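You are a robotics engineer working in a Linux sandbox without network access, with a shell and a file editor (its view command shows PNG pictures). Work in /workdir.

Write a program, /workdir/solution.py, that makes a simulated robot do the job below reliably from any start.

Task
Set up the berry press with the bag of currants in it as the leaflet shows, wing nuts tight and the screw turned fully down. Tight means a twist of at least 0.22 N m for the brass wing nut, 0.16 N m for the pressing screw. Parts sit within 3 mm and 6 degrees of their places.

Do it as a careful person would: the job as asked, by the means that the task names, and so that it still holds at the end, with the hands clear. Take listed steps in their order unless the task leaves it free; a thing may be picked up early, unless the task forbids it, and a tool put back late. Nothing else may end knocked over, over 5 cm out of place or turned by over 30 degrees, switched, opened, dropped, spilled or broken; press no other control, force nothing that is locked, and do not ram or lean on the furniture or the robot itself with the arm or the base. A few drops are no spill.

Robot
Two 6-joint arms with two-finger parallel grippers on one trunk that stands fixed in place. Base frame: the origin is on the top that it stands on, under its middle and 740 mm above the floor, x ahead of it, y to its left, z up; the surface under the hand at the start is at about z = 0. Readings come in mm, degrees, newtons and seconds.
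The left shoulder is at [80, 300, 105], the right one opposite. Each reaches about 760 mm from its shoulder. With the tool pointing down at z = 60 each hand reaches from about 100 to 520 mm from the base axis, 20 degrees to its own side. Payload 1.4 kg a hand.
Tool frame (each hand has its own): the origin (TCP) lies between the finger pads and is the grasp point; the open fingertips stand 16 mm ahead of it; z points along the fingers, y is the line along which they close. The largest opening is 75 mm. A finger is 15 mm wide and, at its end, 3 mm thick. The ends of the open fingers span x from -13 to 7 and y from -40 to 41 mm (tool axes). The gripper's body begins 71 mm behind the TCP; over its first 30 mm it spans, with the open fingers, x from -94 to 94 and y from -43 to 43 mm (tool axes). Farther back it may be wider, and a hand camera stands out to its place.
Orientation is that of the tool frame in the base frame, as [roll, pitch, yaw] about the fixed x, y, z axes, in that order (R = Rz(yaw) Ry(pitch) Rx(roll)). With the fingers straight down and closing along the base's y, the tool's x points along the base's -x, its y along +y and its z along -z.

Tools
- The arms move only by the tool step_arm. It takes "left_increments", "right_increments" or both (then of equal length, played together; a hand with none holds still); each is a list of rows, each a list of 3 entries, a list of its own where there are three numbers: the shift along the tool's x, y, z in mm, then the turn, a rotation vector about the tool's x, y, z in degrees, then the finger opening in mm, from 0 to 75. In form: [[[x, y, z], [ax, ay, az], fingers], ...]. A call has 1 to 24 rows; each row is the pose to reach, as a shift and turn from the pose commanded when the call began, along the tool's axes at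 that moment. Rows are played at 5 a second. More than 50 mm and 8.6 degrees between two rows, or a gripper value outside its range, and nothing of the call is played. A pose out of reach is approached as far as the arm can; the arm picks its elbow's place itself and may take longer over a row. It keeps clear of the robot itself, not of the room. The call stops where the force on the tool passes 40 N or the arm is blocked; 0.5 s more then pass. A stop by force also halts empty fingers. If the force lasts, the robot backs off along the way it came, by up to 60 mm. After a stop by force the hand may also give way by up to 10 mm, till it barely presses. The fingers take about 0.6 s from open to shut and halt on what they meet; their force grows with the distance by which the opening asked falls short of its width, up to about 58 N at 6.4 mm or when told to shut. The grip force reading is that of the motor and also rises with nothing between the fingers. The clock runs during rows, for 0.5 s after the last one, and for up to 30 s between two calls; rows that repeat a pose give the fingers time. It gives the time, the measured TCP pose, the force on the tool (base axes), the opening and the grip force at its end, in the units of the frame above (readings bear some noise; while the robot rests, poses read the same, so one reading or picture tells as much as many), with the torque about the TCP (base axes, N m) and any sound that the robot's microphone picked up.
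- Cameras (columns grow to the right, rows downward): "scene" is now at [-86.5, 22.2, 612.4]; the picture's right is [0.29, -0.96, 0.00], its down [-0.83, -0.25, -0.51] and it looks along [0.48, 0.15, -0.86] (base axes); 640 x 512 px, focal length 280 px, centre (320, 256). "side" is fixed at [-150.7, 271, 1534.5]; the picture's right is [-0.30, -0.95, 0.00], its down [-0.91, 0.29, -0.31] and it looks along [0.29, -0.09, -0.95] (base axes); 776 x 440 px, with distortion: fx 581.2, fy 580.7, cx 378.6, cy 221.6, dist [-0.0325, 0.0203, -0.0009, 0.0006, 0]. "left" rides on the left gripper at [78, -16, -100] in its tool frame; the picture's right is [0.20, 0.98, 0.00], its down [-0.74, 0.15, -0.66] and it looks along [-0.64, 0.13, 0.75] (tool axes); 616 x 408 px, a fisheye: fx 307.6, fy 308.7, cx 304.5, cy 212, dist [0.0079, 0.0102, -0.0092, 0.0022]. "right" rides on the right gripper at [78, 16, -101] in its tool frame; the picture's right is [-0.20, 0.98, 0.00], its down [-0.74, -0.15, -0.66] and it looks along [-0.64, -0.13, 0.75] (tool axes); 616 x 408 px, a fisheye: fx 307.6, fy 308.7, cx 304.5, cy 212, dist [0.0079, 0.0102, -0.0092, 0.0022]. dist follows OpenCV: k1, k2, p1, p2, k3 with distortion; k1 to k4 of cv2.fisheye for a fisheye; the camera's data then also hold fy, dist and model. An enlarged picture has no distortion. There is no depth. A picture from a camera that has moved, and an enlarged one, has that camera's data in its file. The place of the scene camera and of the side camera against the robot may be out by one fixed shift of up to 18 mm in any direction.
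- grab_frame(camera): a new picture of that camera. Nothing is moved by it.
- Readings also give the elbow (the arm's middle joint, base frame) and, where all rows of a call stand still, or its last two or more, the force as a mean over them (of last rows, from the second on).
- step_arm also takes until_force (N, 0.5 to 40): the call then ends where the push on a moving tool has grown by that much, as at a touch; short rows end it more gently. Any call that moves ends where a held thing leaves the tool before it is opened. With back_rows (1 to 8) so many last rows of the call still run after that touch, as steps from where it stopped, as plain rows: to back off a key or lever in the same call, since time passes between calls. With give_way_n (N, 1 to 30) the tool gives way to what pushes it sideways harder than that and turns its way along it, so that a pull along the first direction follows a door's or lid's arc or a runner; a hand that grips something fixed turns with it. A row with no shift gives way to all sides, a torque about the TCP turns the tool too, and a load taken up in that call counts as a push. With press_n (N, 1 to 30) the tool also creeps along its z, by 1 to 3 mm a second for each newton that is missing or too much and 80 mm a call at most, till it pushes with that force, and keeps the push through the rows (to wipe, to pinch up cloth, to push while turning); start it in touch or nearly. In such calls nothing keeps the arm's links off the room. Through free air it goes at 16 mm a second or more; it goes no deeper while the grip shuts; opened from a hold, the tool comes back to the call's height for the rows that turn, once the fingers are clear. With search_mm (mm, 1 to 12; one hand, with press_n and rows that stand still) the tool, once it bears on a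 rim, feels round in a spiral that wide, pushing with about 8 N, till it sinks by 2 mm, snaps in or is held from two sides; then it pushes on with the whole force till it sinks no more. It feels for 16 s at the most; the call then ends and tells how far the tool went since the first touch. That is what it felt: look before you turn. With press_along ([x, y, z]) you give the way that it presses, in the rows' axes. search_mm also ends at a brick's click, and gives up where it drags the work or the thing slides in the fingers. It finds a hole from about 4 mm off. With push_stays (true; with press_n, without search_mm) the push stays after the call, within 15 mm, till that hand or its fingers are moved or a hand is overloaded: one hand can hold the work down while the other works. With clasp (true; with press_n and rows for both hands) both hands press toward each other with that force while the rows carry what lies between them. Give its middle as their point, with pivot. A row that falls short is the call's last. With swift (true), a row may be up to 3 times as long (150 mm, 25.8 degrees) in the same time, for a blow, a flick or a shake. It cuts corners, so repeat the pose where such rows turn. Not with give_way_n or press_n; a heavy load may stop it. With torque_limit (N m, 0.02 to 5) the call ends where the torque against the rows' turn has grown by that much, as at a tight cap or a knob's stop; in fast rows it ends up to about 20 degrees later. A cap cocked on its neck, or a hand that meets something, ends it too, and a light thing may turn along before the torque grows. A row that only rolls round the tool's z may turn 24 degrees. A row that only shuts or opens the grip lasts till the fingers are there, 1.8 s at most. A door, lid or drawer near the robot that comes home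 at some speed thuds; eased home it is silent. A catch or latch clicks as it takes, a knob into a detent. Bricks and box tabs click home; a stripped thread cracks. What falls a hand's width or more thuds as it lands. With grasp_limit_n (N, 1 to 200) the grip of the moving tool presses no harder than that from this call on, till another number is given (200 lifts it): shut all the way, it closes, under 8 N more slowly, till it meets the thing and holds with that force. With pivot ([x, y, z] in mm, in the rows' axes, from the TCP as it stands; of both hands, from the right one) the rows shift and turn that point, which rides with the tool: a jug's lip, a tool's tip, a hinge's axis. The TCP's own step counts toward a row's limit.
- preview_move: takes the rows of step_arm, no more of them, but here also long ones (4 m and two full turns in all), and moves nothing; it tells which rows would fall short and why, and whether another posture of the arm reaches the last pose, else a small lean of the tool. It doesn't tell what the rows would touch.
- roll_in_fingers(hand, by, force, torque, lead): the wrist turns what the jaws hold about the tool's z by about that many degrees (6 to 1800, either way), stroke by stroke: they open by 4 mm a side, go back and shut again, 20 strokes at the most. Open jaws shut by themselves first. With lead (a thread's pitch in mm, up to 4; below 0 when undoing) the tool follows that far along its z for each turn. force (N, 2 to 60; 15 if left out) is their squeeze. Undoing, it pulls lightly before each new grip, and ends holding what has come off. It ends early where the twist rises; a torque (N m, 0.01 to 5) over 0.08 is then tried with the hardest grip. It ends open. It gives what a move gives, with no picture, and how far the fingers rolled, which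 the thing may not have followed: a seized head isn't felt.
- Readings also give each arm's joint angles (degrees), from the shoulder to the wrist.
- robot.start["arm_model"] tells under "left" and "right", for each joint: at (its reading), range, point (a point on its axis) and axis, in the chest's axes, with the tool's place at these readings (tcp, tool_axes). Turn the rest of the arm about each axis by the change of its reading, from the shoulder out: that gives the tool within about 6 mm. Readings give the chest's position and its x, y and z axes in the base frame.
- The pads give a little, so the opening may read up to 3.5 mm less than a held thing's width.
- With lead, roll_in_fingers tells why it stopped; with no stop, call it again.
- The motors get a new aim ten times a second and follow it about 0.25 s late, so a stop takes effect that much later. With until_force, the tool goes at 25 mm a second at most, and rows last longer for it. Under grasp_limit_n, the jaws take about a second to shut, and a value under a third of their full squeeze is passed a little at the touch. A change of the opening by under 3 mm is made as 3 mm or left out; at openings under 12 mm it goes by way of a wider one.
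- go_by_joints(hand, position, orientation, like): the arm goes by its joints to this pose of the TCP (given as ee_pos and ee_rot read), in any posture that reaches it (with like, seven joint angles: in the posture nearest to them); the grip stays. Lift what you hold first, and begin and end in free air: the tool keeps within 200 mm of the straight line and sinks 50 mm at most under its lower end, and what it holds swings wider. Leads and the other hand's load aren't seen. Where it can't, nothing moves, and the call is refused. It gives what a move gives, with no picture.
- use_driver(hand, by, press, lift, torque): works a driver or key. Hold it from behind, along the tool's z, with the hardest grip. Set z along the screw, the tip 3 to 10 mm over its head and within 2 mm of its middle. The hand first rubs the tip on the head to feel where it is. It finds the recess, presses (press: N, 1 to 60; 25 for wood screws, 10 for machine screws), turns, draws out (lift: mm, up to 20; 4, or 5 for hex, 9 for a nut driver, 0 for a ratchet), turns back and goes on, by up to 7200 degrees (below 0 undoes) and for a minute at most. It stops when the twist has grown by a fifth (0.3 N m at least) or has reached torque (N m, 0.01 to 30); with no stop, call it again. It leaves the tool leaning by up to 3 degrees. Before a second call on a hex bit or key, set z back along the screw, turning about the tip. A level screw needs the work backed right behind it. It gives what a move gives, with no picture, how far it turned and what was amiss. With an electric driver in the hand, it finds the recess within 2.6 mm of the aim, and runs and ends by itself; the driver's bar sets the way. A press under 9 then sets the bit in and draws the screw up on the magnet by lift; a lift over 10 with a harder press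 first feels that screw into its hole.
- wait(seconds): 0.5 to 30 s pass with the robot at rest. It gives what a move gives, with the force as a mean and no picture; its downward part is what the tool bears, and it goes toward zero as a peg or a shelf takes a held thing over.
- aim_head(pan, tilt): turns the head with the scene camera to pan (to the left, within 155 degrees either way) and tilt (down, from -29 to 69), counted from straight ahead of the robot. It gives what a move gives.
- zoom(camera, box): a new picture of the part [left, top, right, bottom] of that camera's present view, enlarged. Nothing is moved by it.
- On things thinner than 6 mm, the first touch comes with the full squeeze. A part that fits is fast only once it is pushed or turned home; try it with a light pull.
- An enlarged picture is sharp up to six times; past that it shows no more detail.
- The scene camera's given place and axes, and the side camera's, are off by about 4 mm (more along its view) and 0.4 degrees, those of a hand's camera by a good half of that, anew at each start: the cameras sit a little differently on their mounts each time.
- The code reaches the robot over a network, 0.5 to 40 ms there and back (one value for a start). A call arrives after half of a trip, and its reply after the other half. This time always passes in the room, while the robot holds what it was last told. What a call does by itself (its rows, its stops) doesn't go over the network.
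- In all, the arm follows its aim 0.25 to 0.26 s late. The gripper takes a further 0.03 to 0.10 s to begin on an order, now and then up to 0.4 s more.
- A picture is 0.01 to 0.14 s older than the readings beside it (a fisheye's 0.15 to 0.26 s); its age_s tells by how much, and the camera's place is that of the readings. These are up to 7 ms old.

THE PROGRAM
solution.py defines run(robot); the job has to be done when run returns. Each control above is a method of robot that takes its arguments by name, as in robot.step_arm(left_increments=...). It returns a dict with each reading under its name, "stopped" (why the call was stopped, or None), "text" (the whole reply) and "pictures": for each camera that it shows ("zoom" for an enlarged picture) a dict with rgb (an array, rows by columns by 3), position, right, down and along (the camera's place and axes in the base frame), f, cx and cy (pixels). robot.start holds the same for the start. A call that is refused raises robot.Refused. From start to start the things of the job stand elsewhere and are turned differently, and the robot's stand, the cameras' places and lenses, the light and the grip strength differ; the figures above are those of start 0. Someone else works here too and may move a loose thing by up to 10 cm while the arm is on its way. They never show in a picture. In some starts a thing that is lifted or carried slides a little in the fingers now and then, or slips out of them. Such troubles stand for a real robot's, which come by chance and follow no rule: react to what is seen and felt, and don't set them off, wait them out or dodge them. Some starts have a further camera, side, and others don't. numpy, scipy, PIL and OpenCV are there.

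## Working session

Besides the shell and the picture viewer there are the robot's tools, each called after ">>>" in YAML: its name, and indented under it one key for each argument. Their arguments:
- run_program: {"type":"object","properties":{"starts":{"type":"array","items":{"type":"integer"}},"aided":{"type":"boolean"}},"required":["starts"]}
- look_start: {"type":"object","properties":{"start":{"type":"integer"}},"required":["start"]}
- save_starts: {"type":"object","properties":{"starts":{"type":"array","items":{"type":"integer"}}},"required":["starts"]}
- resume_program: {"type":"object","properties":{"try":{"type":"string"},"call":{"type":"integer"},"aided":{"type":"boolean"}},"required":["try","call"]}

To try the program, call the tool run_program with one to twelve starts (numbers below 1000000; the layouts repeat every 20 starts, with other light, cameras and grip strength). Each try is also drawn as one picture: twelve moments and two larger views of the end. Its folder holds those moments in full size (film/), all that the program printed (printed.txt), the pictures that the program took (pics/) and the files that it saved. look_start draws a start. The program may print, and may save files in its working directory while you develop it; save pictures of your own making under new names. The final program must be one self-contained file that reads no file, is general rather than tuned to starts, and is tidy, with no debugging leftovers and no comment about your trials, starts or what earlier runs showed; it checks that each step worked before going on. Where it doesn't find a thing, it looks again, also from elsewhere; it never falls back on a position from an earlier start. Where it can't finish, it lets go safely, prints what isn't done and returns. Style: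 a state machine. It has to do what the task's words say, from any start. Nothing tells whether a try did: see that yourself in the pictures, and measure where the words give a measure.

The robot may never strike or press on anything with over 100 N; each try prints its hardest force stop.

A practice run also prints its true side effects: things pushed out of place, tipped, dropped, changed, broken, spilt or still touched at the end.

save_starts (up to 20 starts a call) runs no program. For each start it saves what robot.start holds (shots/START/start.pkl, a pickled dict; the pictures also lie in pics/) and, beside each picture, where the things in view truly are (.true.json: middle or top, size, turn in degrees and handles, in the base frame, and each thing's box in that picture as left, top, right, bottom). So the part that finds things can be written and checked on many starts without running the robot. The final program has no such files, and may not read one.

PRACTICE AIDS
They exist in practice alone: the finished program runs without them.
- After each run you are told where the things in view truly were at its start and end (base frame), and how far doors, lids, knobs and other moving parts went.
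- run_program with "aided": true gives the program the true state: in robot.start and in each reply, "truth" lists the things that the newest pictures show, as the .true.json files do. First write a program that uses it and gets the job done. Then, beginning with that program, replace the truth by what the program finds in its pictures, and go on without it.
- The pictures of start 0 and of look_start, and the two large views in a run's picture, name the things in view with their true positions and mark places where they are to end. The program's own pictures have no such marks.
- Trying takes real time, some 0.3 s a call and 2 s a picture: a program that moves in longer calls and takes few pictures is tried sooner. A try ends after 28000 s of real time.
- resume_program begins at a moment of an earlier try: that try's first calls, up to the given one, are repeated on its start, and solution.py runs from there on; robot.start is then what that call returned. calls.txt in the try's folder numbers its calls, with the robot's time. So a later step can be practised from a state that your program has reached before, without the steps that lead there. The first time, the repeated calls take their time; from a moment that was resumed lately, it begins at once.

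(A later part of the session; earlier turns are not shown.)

>>> run_program:
  starts: [201,202,203,204,205,206]

```text
start 201: the program ran to its end; ended at 1221 s after 832 calls; force stops 0; side effects: none; picture: runs/079_start201/film.png
truly, at the start (base frame, mm): wooden drain grid middle [420.0, 304.0, 8.0], turned 31.0 degrees; stave basket half middle [144.0, 147.0, 45.0], turned 106.0 degrees; stave basket half middle [402.0, 134.0, 45.0], turned -75.0 degrees; brass-headed pin middle [223.0, -505.0, 47.0], turned -54.0 degrees; brass-headed pin middle [256.0, -550.0, 47.0], turned -54.0 degrees; tied bag of currants middle [443.0, -2.0, 37.0], turned 99.0 degrees; green pressing disc middle [216.0, -331.0, 14.0], turned -101.0 degrees; green yoke middle [412.0, -374.0, 9.0], turned -76.0 degrees; brass wing nut middle [184.0, -67.0, 11.0], turned -86.0 degrees; brass wing nut middle [144.0, -160.0, 11.0], turned -130.0 degrees; pressing screw middle [208.0, -235.0, 11.0], turned 177.0 degrees; berry press leaflet middle [627.0, -193.0, 133.0], turned -92.0 degrees; pin holder middle [270.0, -505.0, 20.0], turned -54.0 degrees; must basin middle [640.0, 380.0, 43.0], turned -90.0 degrees
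truly, at the end (base frame, mm): wooden drain grid middle [300.0, -100.0, 38.0], turned -90.0 degrees; stave basket half middle [301.0, -126.0, 81.0], turned 90.0 degrees; stave basket half middle [300.0, -74.0, 81.0], turned -90.0 degrees; brass-headed pin middle [229.0, -100.0, 94.0], turned 45.0 degrees; brass-headed pin middle [373.0, -100.0, 94.0], turned 1.0 degrees; tied bag of currants middle [299.0, -100.0, 83.0], turned 90.0 degrees; green pressing disc middle [300.0, -100.0, 112.0], turned -20.0 degrees; green yoke middle [300.0, -99.0, 153.0], turned 90.0 degrees; brass wing nut middle [300.0, -200.0, 169.0], turned -146.0 degrees; brass wing nut middle [300.0, 0.0, 169.0], turned -50.0 degrees; pressing screw middle [300.0, -99.0, 170.0], turned 90.0 degrees
right nut: the nut does not go into its place
right nut: the nut does not go into its place
right nut: the nut does not go into its place
The press is set up.

start 202: the program ran to its end; ended at 1184 s after 833 calls; force stops 0; side effects: none; picture: runs/079_start202/film.png
truly, at the start (base frame, mm): wooden drain grid middle [334.0, 645.0, 8.0], turned 158.0 degrees; stave basket half middle [243.0, 478.0, 45.0], turned 40.0 degrees; stave basket half middle [166.0, 630.0, 45.0], turned 80.0 degrees; brass-headed pin middle [240.0, -79.0, 47.0], turned -97.0 degrees; brass-headed pin middle [233.0, -134.0, 47.0], turned -97.0 degrees; tied bag of currants middle [518.0, 316.0, 37.0], turned -81.0 degrees; green pressing disc middle [288.0, 42.0, 14.0], turned -19.0 degrees; green yoke middle [418.0, -200.0, 9.0], turned -99.0 degrees; brass wing nut middle [558.0, 195.0, 11.0], turned 147.0 degrees; brass wing nut middle [554.0, -49.0, 11.0], turned -153.0 degrees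; pressing screw middle [238.0, -254.0, 10.0], turned 8.0 degrees; pin holder middle [275.0, -111.0, 20.0], turned -97.0 degrees; berry press leaflet middle [716.0, 249.0, 133.0], turned -90.0 degrees
truly, at the end (base frame, mm): wooden drain grid middle [350.0, 250.0, 38.0], turned 91.0 degrees; stave basket half middle [351.0, 277.0, 81.0], turned -90.0 degrees; stave basket half middle [351.0, 225.0, 81.0], turned 90.0 degrees; brass-headed pin middle [423.0, 252.0, 94.0], turned -28.0 degrees; brass-headed pin middle [279.0, 250.0, 94.0], turned -46.0 degrees; tied bag of currants middle [350.0, 250.0, 83.0], turned -64.0 degrees; green pressing disc middle [349.0, 251.0, 112.0], turned 25.0 degrees; green yoke middle [350.0, 250.0, 153.0], turned -90.0 degrees; brass wing nut middle [350.0, 350.0, 169.0], turned 160.0 degrees; brass wing nut middle [350.0, 150.0, 169.0], turned -130.0 degrees; pressing screw middle [350.0, 250.0, 170.0], turned 129.0 degrees
grid: the left arm was stopped: stopped in row 4 (left hand): the held thing left the tool; the commanded pose is now the measured one
right nut: the nut does not go into its place
The press is set up.

start 203: the program ran to its end; ended at 1123 s after 814 calls; force stops 0; side effects: none; picture: runs/079_start203/film.png
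truly, at the start (base frame, mm): wooden drain grid middle [427.0, 254.0, 8.0], turned -73.0 degrees; stave basket half middle [264.0, 232.0, 45.0], turned 56.0 degrees; stave basket half middle [321.0, 458.0, 45.0], turned -28.0 degrees; brass-headed pin middle [192.0, -333.0, 47.0], turned -81.0 degrees; brass-headed pin middle [201.0, -388.0, 47.0], turned -81.0 degrees; tied bag of currants middle [499.0, 80.0, 37.0], turned 71.0 degrees; green pressing disc middle [219.0, -129.0, 14.0], turned -80.0 degrees; green yoke middle [434.0, -194.0, 9.0], turned -106.0 degrees; brass wing nut middle [530.0, -205.0, 11.0], turned -25.0 degrees; brass wing nut middle [207.0, 119.0, 11.0], turned -75.0 degrees; pressing screw middle [308.0, -379.0, 10.0], turned 11.0 degrees; pin holder middle [234.0, -354.0, 20.0], turned -81.0 degrees; berry press leaflet middle [694.0, 48.0, 133.0], turned -86.0 degrees; must basin middle [690.0, 530.0, 43.0], turned -90.0 degrees
truly, at the end (base frame, mm): wooden drain grid middle [351.0, 51.0, 38.0], turned -90.0 degrees; stave basket half middle [351.0, 23.0, 81.0], turned 91.0 degrees; stave basket half middle [351.0, 76.0, 81.0], turned -90.0 degrees; brass-headed pin middle [423.0, 50.0, 94.0], turned -72.0 degrees; brass-headed pin middle [279.0, 49.0, 94.0], turned 29.0 degrees; tied bag of currants middle [350.0, 50.0, 83.0], turned 62.0 degrees; green pressing disc middle [350.0, 50.0, 112.0], turned -39.0 degrees; green yoke middle [350.0, 50.0, 153.0], turned -90.0 degrees; brass wing nut middle [350.0, -50.0, 169.0], turned 35.0 degrees; brass wing nut middle [350.0, 150.0, 169.0], turned -35.0 degrees; pressing screw middle [350.0, 50.0, 170.0], turned 114.0 degrees
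The press is set up.

start 204: the program ran to its end; ended at 1146 s after 824 calls; force stops 0; side effects: none; picture: runs/079_start204/film.png
truly, at the start (base frame, mm): wooden drain grid middle [487.0, 546.0, 8.0], turned 178.0 degrees; stave basket half middle [221.0, 305.0, 45.0], turned 9.0 degrees; stave basket half middle [365.0, 442.0, 45.0], turned 2.0 degrees; brass-headed pin middle [371.0, -158.0, 47.0], turned -111.0 degrees; brass-headed pin middle [351.0, -210.0, 47.0], turned -111.0 degrees; tied bag of currants middle [511.0, 346.0, 37.0], turned 52.0 degrees; green pressing disc middle [130.0, 93.0, 14.0], turned -10.0 degrees; green yoke middle [537.0, -138.0, 9.0], turned 97.0 degrees; brass wing nut middle [474.0, 124.0, 11.0], turned 55.0 degrees; brass wing nut middle [504.0, 198.0, 11.0], turned -128.0 degrees; pressing screw middle [275.0, -49.0, 10.0], turned -175.0 degrees; pin holder middle [396.0, -197.0, 20.0], turned -111.0 degrees; berry press leaflet middle [699.0, 200.0, 133.0], turned -90.0 degrees
truly, at the end (base frame, mm): wooden drain grid middle [350.0, 200.0, 38.0], turned 89.0 degrees; stave basket half middle [350.0, 174.0, 81.0], turned 90.0 degrees; stave basket half middle [350.0, 227.0, 81.0], turned -90.0 degrees; brass-headed pin middle [278.0, 200.0, 94.0], turned -72.0 degrees; brass-headed pin middle [423.0, 200.0, 94.0], turned -41.0 degrees; tied bag of currants middle [350.0, 200.0, 83.0], turned 47.0 degrees; green pressing disc middle [350.0, 200.0, 112.0], turned 20.0 degrees; green yoke middle [350.0, 200.0, 153.0], turned 90.0 degrees; brass wing nut middle [350.0, 100.0, 169.0], turned -55.0 degrees; brass wing nut middle [350.0, 300.0, 169.0], turned 174.0 degrees; pressing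 screw middle [350.0, 200.0, 170.0], turned 130.0 degrees
back pin: the pin has slipped out of the fingers
The press is set up.

start 205: the program ran to its end; ended at 1131 s after 799 calls; force stops 0; side effects: none; picture: runs/079_start205/film.png
truly, at the start (base frame, mm): wooden drain grid middle [469.0, 412.0, 8.0], turned -70.0 degrees; stave basket half middle [261.0, 145.0, 45.0], turned -51.0 degrees; stave basket half middle [307.0, 370.0, 45.0], turned -1.0 degrees; brass-headed pin middle [213.0, -395.0, 47.0], turned -94.0 degrees; brass-headed pin middle [209.0, -451.0, 47.0], turned -94.0 degrees; tied bag of currants middle [512.0, 154.0, 37.0], turned -143.0 degrees; green pressing disc middle [134.0, -91.0, 14.0], turned -65.0 degrees; green yoke middle [494.0, -265.0, 9.0], turned 95.0 degrees; brass wing nut middle [486.0, -102.0, 11.0], turned -30.0 degrees; brass wing nut middle [303.0, -555.0, 11.0], turned -66.0 degrees; pressing screw middle [371.0, -282.0, 10.0], turned -28.0 degrees; pin holder middle [249.0, -426.0, 20.0], turned -94.0 degrees; must basin middle [690.0, 430.0, 43.0], turned -90.0 degrees; berry press leaflet middle [707.0, -33.0, 133.0], turned -89.0 degrees
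truly, at the end (base frame, mm): wooden drain grid middle [350.0, -49.0, 38.0], turned -90.0 degrees; stave basket half middle [350.0, -23.0, 81.0], turned -90.0 degrees; stave basket half middle [350.0, -75.0, 81.0], turned 89.0 degrees; brass-headed pin middle [422.0, -49.0, 94.0], turned -16.0 degrees; brass-headed pin middle [278.0, -49.0, 94.0], turned 15.0 degrees; tied bag of currants middle [349.0, -48.0, 83.0], turned -155.0 degrees; green pressing disc middle [351.0, -50.0, 112.0], turned -73.0 degrees; green yoke middle [350.0, -50.0, 153.0], turned 90.0 degrees; brass wing nut middle [350.0, -150.0, 169.0], turned 50.0 degrees; brass wing nut middle [350.0, 50.0, 169.0], turned 70.0 degrees; pressing screw middle [350.0, -50.0, 170.0], turned 73.0 degrees
The press is set up.

start 206: the program ran to its end; ended at 1258 s after 937 calls; force stops 0; side effects: none; picture: runs/079_start206/film.png
truly, at the start (base frame, mm): wooden drain grid middle [417.0, 479.0, 8.0], turned -50.0 degrees; stave basket half middle [170.0, 334.0, 45.0], turned -11.0 degrees; stave basket half middle [238.0, 521.0, 45.0], turned -115.0 degrees; brass-headed pin middle [182.0, -124.0, 47.0], turned -102.0 degrees; brass-headed pin middle [170.0, -179.0, 47.0], turned -102.0 degrees; tied bag of currants middle [482.0, 284.0, 37.0], turned 34.0 degrees; green pressing disc middle [133.0, 114.0, 14.0], turned 6.0 degrees; green yoke middle [525.0, 45.0, 9.0], turned -70.0 degrees; brass wing nut middle [343.0, -11.0, 11.0], turned 35.0 degrees; brass wing nut middle [277.0, -42.0, 11.0], turned 43.0 degrees; pressing screw middle [416.0, -229.0, 10.0], turned 94.0 degrees; pin holder middle [214.0, -160.0, 20.0], turned -102.0 degrees
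truly, at the end (base frame, mm): wooden drain grid middle [349.0, 151.0, 38.0], turned -90.0 degrees; stave basket half middle [350.0, 125.0, 81.0], turned 90.0 degrees; stave basket half middle [349.0, 177.0, 81.0], turned -90.0 degrees; brass-headed pin middle [277.0, 151.0, 94.0], turned -59.0 degrees; brass-headed pin middle [422.0, 151.0, 94.0], turned -45.0 degrees; tied bag of currants middle [350.0, 150.0, 83.0], turned 17.0 degrees; green pressing disc middle [350.0, 151.0, 112.0], turned 24.0 degrees; green yoke middle [350.0, 150.0, 153.0], turned -90.0 degrees; brass wing nut middle [350.0, 50.0, 169.0], turned 33.0 degrees; brass wing nut middle [350.0, 250.0, 169.0], turned -20.0 degrees; pressing screw middle [350.0, 150.0, 170.0], turned 116.0 degrees
The press is set up.
```

>>> run_program:
  starts: [207,208,209,210,211,212]

```text
start 207: the program ran to its end; ended at 1142 s after 842 calls; force stops 0; side effects: none; picture: runs/080_start207/film.png
truly, at the start (base frame, mm): wooden drain grid middle [501.0, -200.0, 8.0], turned 142.0 degrees; stave basket half middle [180.0, -154.0, 45.0], turned 121.0 degrees; stave basket half middle [262.0, 71.0, 45.0], turned 80.0 degrees; brass-headed pin middle [272.0, -610.0, 47.0], turned -99.0 degrees; brass-headed pin middle [263.0, -666.0, 47.0], turned -99.0 degrees; tied bag of currants middle [484.0, 195.0, 37.0], turned -147.0 degrees; green pressing disc middle [200.0, -389.0, 14.0], turned 31.0 degrees; green yoke middle [497.0, -670.0, 9.0], turned 135.0 degrees; brass wing nut middle [378.0, -465.0, 11.0], turned -103.0 degrees; brass wing nut middle [550.0, -373.0, 11.0], turned -142.0 degrees; pressing screw middle [96.0, -614.0, 10.0], turned -101.0 degrees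; pin holder middle [305.0, -644.0, 20.0], turned -99.0 degrees; must basin middle [690.0, 230.0, 43.0], turned -90.0 degrees
truly, at the end (base frame, mm): wooden drain grid middle [349.0, -250.0, 38.0], turned -91.0 degrees; stave basket half middle [350.0, -276.0, 81.0], turned 91.0 degrees; stave basket half middle [349.0, -223.0, 81.0], turned -89.0 degrees; brass-headed pin middle [278.0, -251.0, 94.0], turned -46.0 degrees; brass-headed pin middle [422.0, -248.0, 94.0], turned -46.0 degrees; tied bag of currants middle [350.0, -249.0, 83.0], turned 103.0 degrees; green pressing disc middle [350.0, -251.0, 112.0], turned 121.0 degrees; green yoke middle [350.0, -250.0, 153.0], turned -90.0 degrees; brass wing nut middle [350.0, -350.0, 169.0], turned -26.0 degrees; brass wing nut middle [350.0, -150.0, 169.0], turned -156.0 degrees; pressing screw middle [350.0, -250.0, 170.0], turned 59.0 degrees
The press is set up.

start 208: the program ran to its end; ended at 1137 s after 856 calls; force stops 0; side effects: none; picture: runs/080_start208/film.png
truly, at the start (base frame, mm): wooden drain grid middle [337.0, 670.0, 8.0], turned -154.0 degrees; stave basket half middle [186.0, 283.0, 45.0], turned -21.0 degrees; stave basket half middle [135.0, 536.0, 45.0], turned -110.0 degrees; brass-headed pin middle [288.0, -124.0, 47.0], turned -118.0 degrees; brass-headed pin middle [262.0, -173.0, 47.0], turned -118.0 degrees; tied bag of currants middle [425.0, 478.0, 37.0], turned -101.0 degrees; green pressing disc middle [247.0, 53.0, 14.0], turned 152.0 degrees; green yoke middle [414.0, -119.0, 9.0], turned -89.0 degrees; brass wing nut middle [154.0, -79.0, 11.0], turned 145.0 degrees; brass wing nut middle [441.0, 85.0, 11.0], turned 136.0 degrees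; pressing screw middle [548.0, 20.0, 10.0], turned -68.0 degrees; pin holder middle [309.0, -167.0, 20.0], turned -118.0 degrees; berry press leaflet middle [699.0, 250.0, 133.0], turned -90.0 degrees
truly, at the end (base frame, mm): wooden drain grid middle [350.0, 250.0, 38.0], turned 90.0 degrees; stave basket half middle [349.0, 224.0, 81.0], turned 90.0 degrees; stave basket half middle [349.0, 276.0, 81.0], turned -90.0 degrees; brass-headed pin middle [277.0, 250.0, 94.0], turned -58.0 degrees; brass-headed pin middle [421.0, 250.0, 94.0], turned -61.0 degrees; tied bag of currants middle [350.0, 250.0, 83.0], turned -148.0 degrees; green pressing disc middle [350.0, 250.0, 112.0], turned -135.0 degrees; green yoke middle [349.0, 250.0, 153.0], turned -90.0 degrees; brass wing nut middle [350.0, 150.0, 169.0], turned 168.0 degrees; brass wing nut middle [350.0, 350.0, 169.0], turned 160.0 degrees; pressing screw middle [349.0, 250.0, 170.0], turned 31.0 degrees
The press is set up.

start 209: the program ran to its end; ended at 1112 s after 740 calls; force stops 0; side effects: none; picture: runs/080_start209/film.png
truly, at the start (base frame, mm): wooden drain grid middle [504.0, 431.0, 8.0], turned 3.0 degrees; stave basket half middle [117.0, 155.0, 45.0], turned 127.0 degrees; stave basket half middle [344.0, 494.0, 45.0], turned -95.0 degrees; brass-headed pin middle [201.0, -332.0, 47.0], turned -80.0 degrees; brass-headed pin middle [211.0, -387.0, 47.0], turned -80.0 degrees; tied bag of currants middle [387.0, 303.0, 37.0], turned 179.0 degrees; green pressing disc middle [176.0, -42.0, 14.0], turned 81.0 degrees; green yoke middle [406.0, -307.0, 9.0], turned -94.0 degrees; brass wing nut middle [541.0, -163.0, 11.0], turned -135.0 degrees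; brass wing nut middle [500.0, 141.0, 11.0], turned -26.0 degrees; pressing screw middle [238.0, -194.0, 10.0], turned -114.0 degrees; pin holder middle [244.0, -352.0, 20.0], turned -80.0 degrees; berry press leaflet middle [712.0, 80.0, 133.0], turned -90.0 degrees; must basin middle [690.0, 530.0, 43.0], turned -90.0 degrees
truly, at the end (base frame, mm): wooden drain grid middle [350.0, 50.0, 38.0], turned -90.0 degrees; stave basket half middle [351.0, 24.0, 81.0], turned 89.0 degrees; stave basket half middle [351.0, 76.0, 81.0], turned -90.0 degrees; brass-headed pin middle [423.0, 50.0, 94.0], turned -78.0 degrees; brass-headed pin middle [279.0, 51.0, 94.0], turned 14.0 degrees; tied bag of currants middle [350.0, 50.0, 83.0], turned 134.0 degrees; green pressing disc middle [350.0, 50.0, 112.0], turned 126.0 degrees; green yoke middle [350.0, 50.0, 153.0], turned -90.0 degrees; brass wing nut middle [350.0, -50.0, 169.0], turned -144.0 degrees; brass wing nut middle [350.0, 150.0, 169.0], turned -35.0 degrees; pressing screw middle [350.0, 50.0, 170.0], turned 115.0 degrees
The press is set up.

start 210: the program ran to its end; ended at 1093 s after 789 calls; force stops 0; side effects: none; picture: runs/080_start210/film.png
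truly, at the start (base frame, mm): wooden drain grid middle [342.0, 195.0, 8.0], turned 96.0 degrees; stave basket half middle [165.0, 72.0, 45.0], turned -33.0 degrees; stave basket half middle [260.0, 353.0, 45.0], turned 38.0 degrees; brass-headed pin middle [244.0, -353.0, 47.0], turned -107.0 degrees; brass-headed pin middle [228.0, -407.0, 47.0], turned -107.0 degrees; tied bag of currants middle [522.0, 116.0, 37.0], turned 1.0 degrees; green pressing disc middle [158.0, -104.0, 14.0], turned 32.0 degrees; green yoke middle [487.0, -424.0, 9.0], turned 73.0 degrees; brass wing nut middle [323.0, -516.0, 11.0], turned -129.0 degrees; brass wing nut middle [259.0, -274.0, 11.0], turned -137.0 degrees; pressing screw middle [300.0, -399.0, 49.0], turned -107.0 degrees; pin holder middle [273.0, -391.0, 20.0], turned -107.0 degrees; must basin middle [690.0, 430.0, 43.0], turned -90.0 degrees; berry press leaflet middle [691.0, -11.0, 133.0], turned -88.0 degrees
truly, at the end (base frame, mm): wooden drain grid middle [350.0, -51.0, 38.0], turned 90.0 degrees; stave basket half middle [350.0, -25.0, 81.0], turned -89.0 degrees; stave basket half middle [350.0, -78.0, 81.0], turned 91.0 degrees; brass-headed pin middle [278.0, -52.0, 94.0], turned -13.0 degrees; brass-headed pin middle [422.0, -50.0, 94.0], turned -30.0 degrees; tied bag of currants middle [349.0, -49.0, 83.0], turned -32.0 degrees; green pressing disc middle [351.0, -50.0, 112.0], turned 43.0 degrees; green yoke middle [350.0, -50.0, 153.0], turned 90.0 degrees; brass wing nut middle [350.0, -150.0, 169.0], turned -160.0 degrees; brass wing nut middle [350.0, 50.0, 169.0], turned -142.0 degrees; pressing screw middle [350.0, -50.0, 170.0], turned 44.0 degrees
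The press is set up.

start 211: the program ran to its end; ended at 1166 s after 807 calls; force stops 0; side effects: none; picture: runs/080_start211/film.png
truly, at the start (base frame, mm): wooden drain grid middle [507.0, 290.0, 8.0], turned -93.0 degrees; stave basket half middle [140.0, 121.0, 45.0], turned -76.0 degrees; stave basket half middle [263.0, 377.0, 45.0], turned 37.0 degrees; brass-headed pin middle [245.0, -342.0, 47.0], turned -97.0 degrees; brass-headed pin middle [239.0, -398.0, 47.0], turned -97.0 degrees; tied bag of currants middle [441.0, 137.0, 37.0], turned -139.0 degrees; green pressing disc middle [297.0, -232.0, 14.0], turned -120.0 degrees; green yoke middle [459.0, -333.0, 9.0], turned -97.0 degrees; brass wing nut middle [139.0, -426.0, 11.0], turned -7.0 degrees; brass wing nut middle [289.0, -468.0, 11.0], turned -131.0 degrees; pressing screw middle [115.0, -90.0, 10.0], turned -92.0 degrees; pin holder middle [280.0, -375.0, 20.0], turned -97.0 degrees; must basin middle [640.0, 480.0, 43.0], turned -90.0 degrees; berry press leaflet middle [637.0, -40.0, 133.0], turned -86.0 degrees
truly, at the end (base frame, mm): wooden drain grid middle [300.0, 0.0, 38.0], turned -90.0 degrees; stave basket half middle [300.0, 27.0, 81.0], turned -90.0 degrees; stave basket half middle [300.0, -26.0, 81.0], turned 90.0 degrees; brass-headed pin middle [372.0, 1.0, 94.0], turned -59.0 degrees; brass-headed pin middle [227.0, 0.0, 94.0], turned -21.0 degrees; tied bag of currants middle [300.0, 0.0, 83.0], turned -179.0 degrees; green pressing disc middle [300.0, 1.0, 112.0], turned -76.0 degrees; green yoke middle [300.0, 0.0, 153.0], turned -90.0 degrees; brass wing nut middle [300.0, -100.0, 169.0], turned 2.0 degrees; brass wing nut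 middle [300.0, 100.0, 169.0], turned -126.0 degrees; pressing screw middle [300.0, 0.0, 170.0], turned 90.0 degrees
The press is set up.

start 212: the program ran to its end; ended at 1284 s after 946 calls; force stops 0; side effects: none; picture: runs/080_start212/film.png
truly, at the start (base frame, mm): wooden drain grid middle [452.0, 409.0, 8.0], turned 139.0 degrees; stave basket half middle [118.0, 131.0, 45.0], turned 147.0 degrees; stave basket half middle [226.0, 373.0, 45.0], turned -108.0 degrees; brass-headed pin middle [220.0, -332.0, 47.0], turned -89.0 degrees; brass-headed pin middle [221.0, -388.0, 47.0], turned -89.0 degrees; tied bag of currants middle [510.0, 253.0, 37.0], turned -54.0 degrees; green pressing disc middle [158.0, -132.0, 14.0], turned 51.0 degrees; green yoke middle [464.0, -265.0, 9.0], turned -77.0 degrees; brass wing nut middle [498.0, 128.0, 11.0], turned -34.0 degrees; brass wing nut middle [470.0, -82.0, 11.0], turned -47.0 degrees; pressing screw middle [446.0, -389.0, 10.0], turned -34.0 degrees; pin holder middle [259.0, -359.0, 20.0], turned -89.0 degrees; berry press leaflet middle [717.0, 83.0, 133.0], turned -90.0 degrees; must basin middle [690.0, 530.0, 43.0], turned -90.0 degrees
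truly, at the end (base frame, mm): wooden drain grid middle [350.0, 51.0, 38.0], turned 90.0 degrees; stave basket half middle [348.0, 24.0, 81.0], turned 89.0 degrees; stave basket half middle [350.0, 77.0, 81.0], turned -91.0 degrees; brass-headed pin middle [421.0, 49.0, 94.0], turned -90.0 degrees; brass-headed pin middle [277.0, 51.0, 94.0], turned -1.0 degrees; tied bag of currants middle [351.0, 51.0, 83.0], turned -100.0 degrees; green pressing disc middle [350.0, 50.0, 112.0], turned 95.0 degrees; green yoke middle [350.0, 50.0, 153.0], turned -90.0 degrees; brass wing nut middle [350.0, 150.0, 169.0], turned -34.0 degrees; brass wing nut middle [350.0, -50.0, 169.0], turned -128.0 degrees; pressing screw middle [350.0, 50.0, 170.0], turned -167.0 degrees
screw: the screw is not to be seen on its thread
The press is set up.
```

View /workdir/runs/079_start201/film.png

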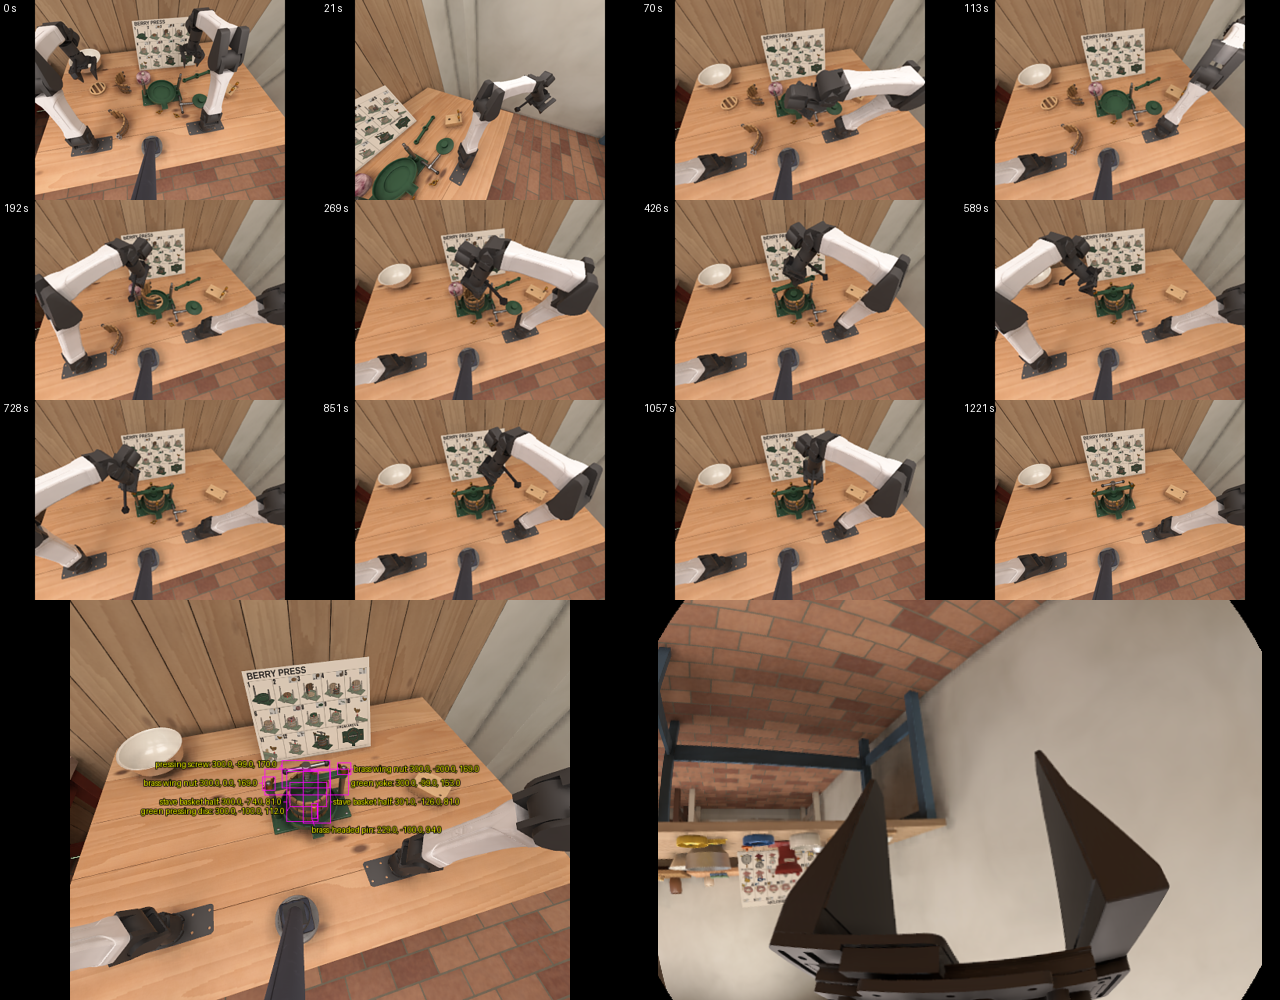

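```bash
cd /workdir; cmp solution.py dev/final_v20.py && cmp solution.py runs/080_start212/solution.py && echo same; ls runs/080_start212; tail -32 runs/080_start212/calls.txt | cut -c1-220; for r in runs/079_* runs/080_*; do echo $r $(grep -ci "thud\|crack" $r/calls.txt) $(tr '\n' ';' < $r/printed.txt | cut -c1-200); done
```

```text
same
calls.txt
film
film.png
pics
printed.txt
solution.py
915 1247.1 s step_arm
916 1248.2 s step_arm
917 1248.2 s grab_frame
918 1249.5 s step_arm
919 1250.6 s step_arm
920 1251.7 s step_arm
921 1251.7 s grab_frame
922 1253.0 s step_arm
923 1254.1 s step_arm
924 1255.3 s step_arm
925 1257.0 s step_arm
926 1257.0 s grab_frame
927 1258.8 s step_arm
928 1259.5 s step_arm
929 1260.9 s step_arm
930 1260.9 s grab_frame
931 1262.9 s step_arm
932 1262.9 s grab_frame
933 1265.2 s step_arm
934 1266.1 s step_arm
935 1267.0 s step_arm
936 1267.9 s step_arm
937 1268.8 s step_arm
938 1269.8 s step_arm
939 1271.7 s step_arm
940 1273.4 s step_arm
941 1273.4 s grab_frame
942 1276.5 s step_arm
943 1277.6 s step_arm
944 1277.6 s grab_frame
945 1283.2 s step_arm
946 1284.1 s step_arm
runs/079_start201 0 right nut: the nut does not go into its place;right nut: the nut does not go into its place;right nut: the nut does not go into its place;The press is set up.;
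runs/079_start202 0 grid: the left arm was stopped: stopped in row 4 (left hand): the held thing left the tool; the commanded pose is now the measured one;right nut: the nut does not go into its place;The press is set up
runs/079_start203 0 The press is set up.;
runs/079_start204 0 back pin: the pin has slipped out of the fingers;The press is set up.;
runs/079_start205 0 The press is set up.;
runs/079_start206 0 The press is set up.;
runs/080_start207 0 The press is set up.;
runs/080_start208 0 The press is set up.;
runs/080_start209 0 The press is set up.;
runs/080_start210 0 The press is set up.;
runs/080_start211 0 The press is set up.;
runs/080_start212 0 screw: the screw is not to be seen on its thread;The press is set up.;
```

View /workdir/runs/080_start212/film.png

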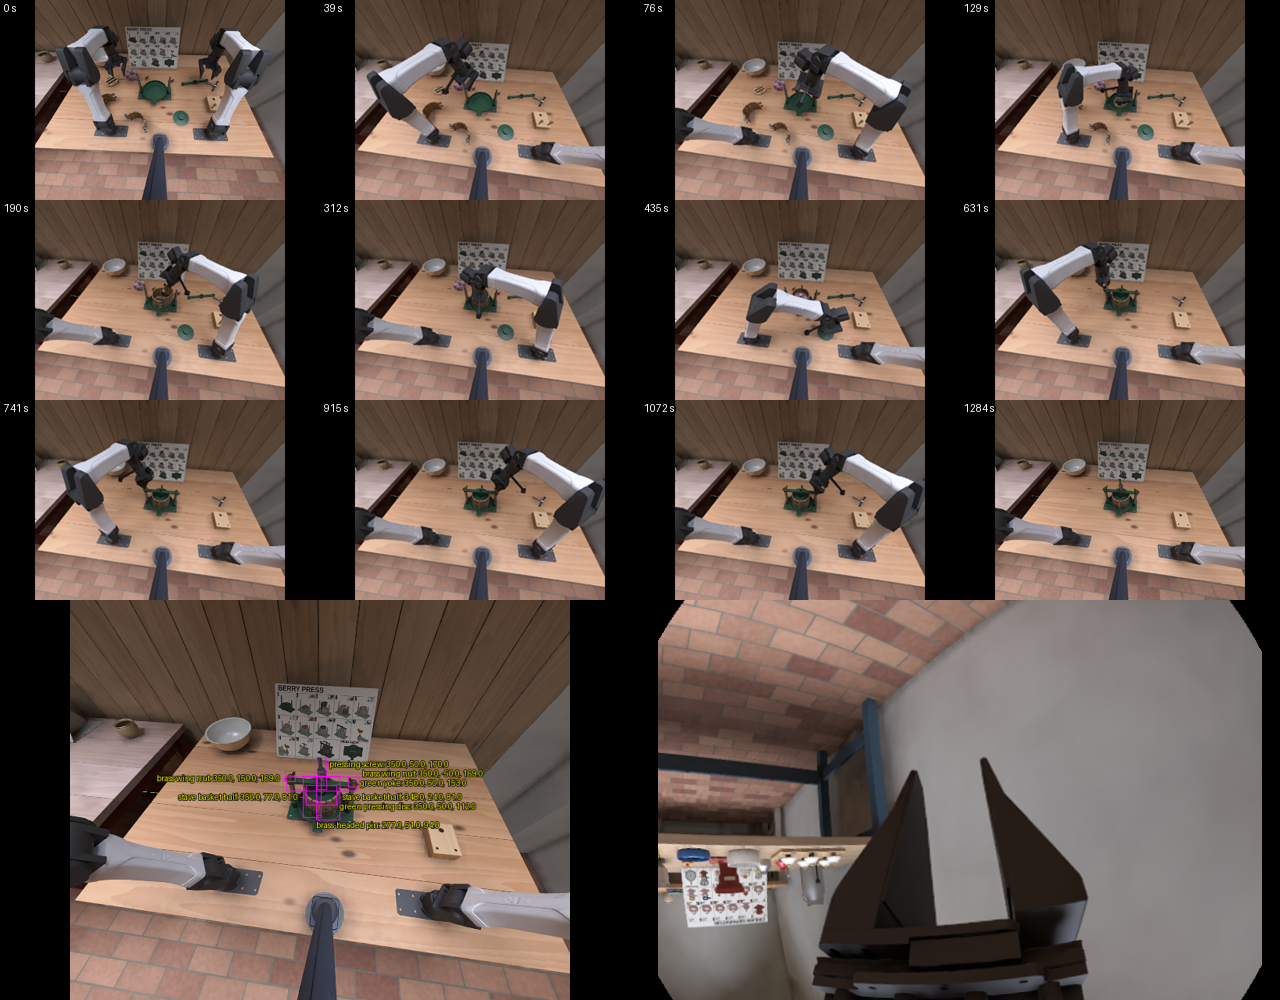

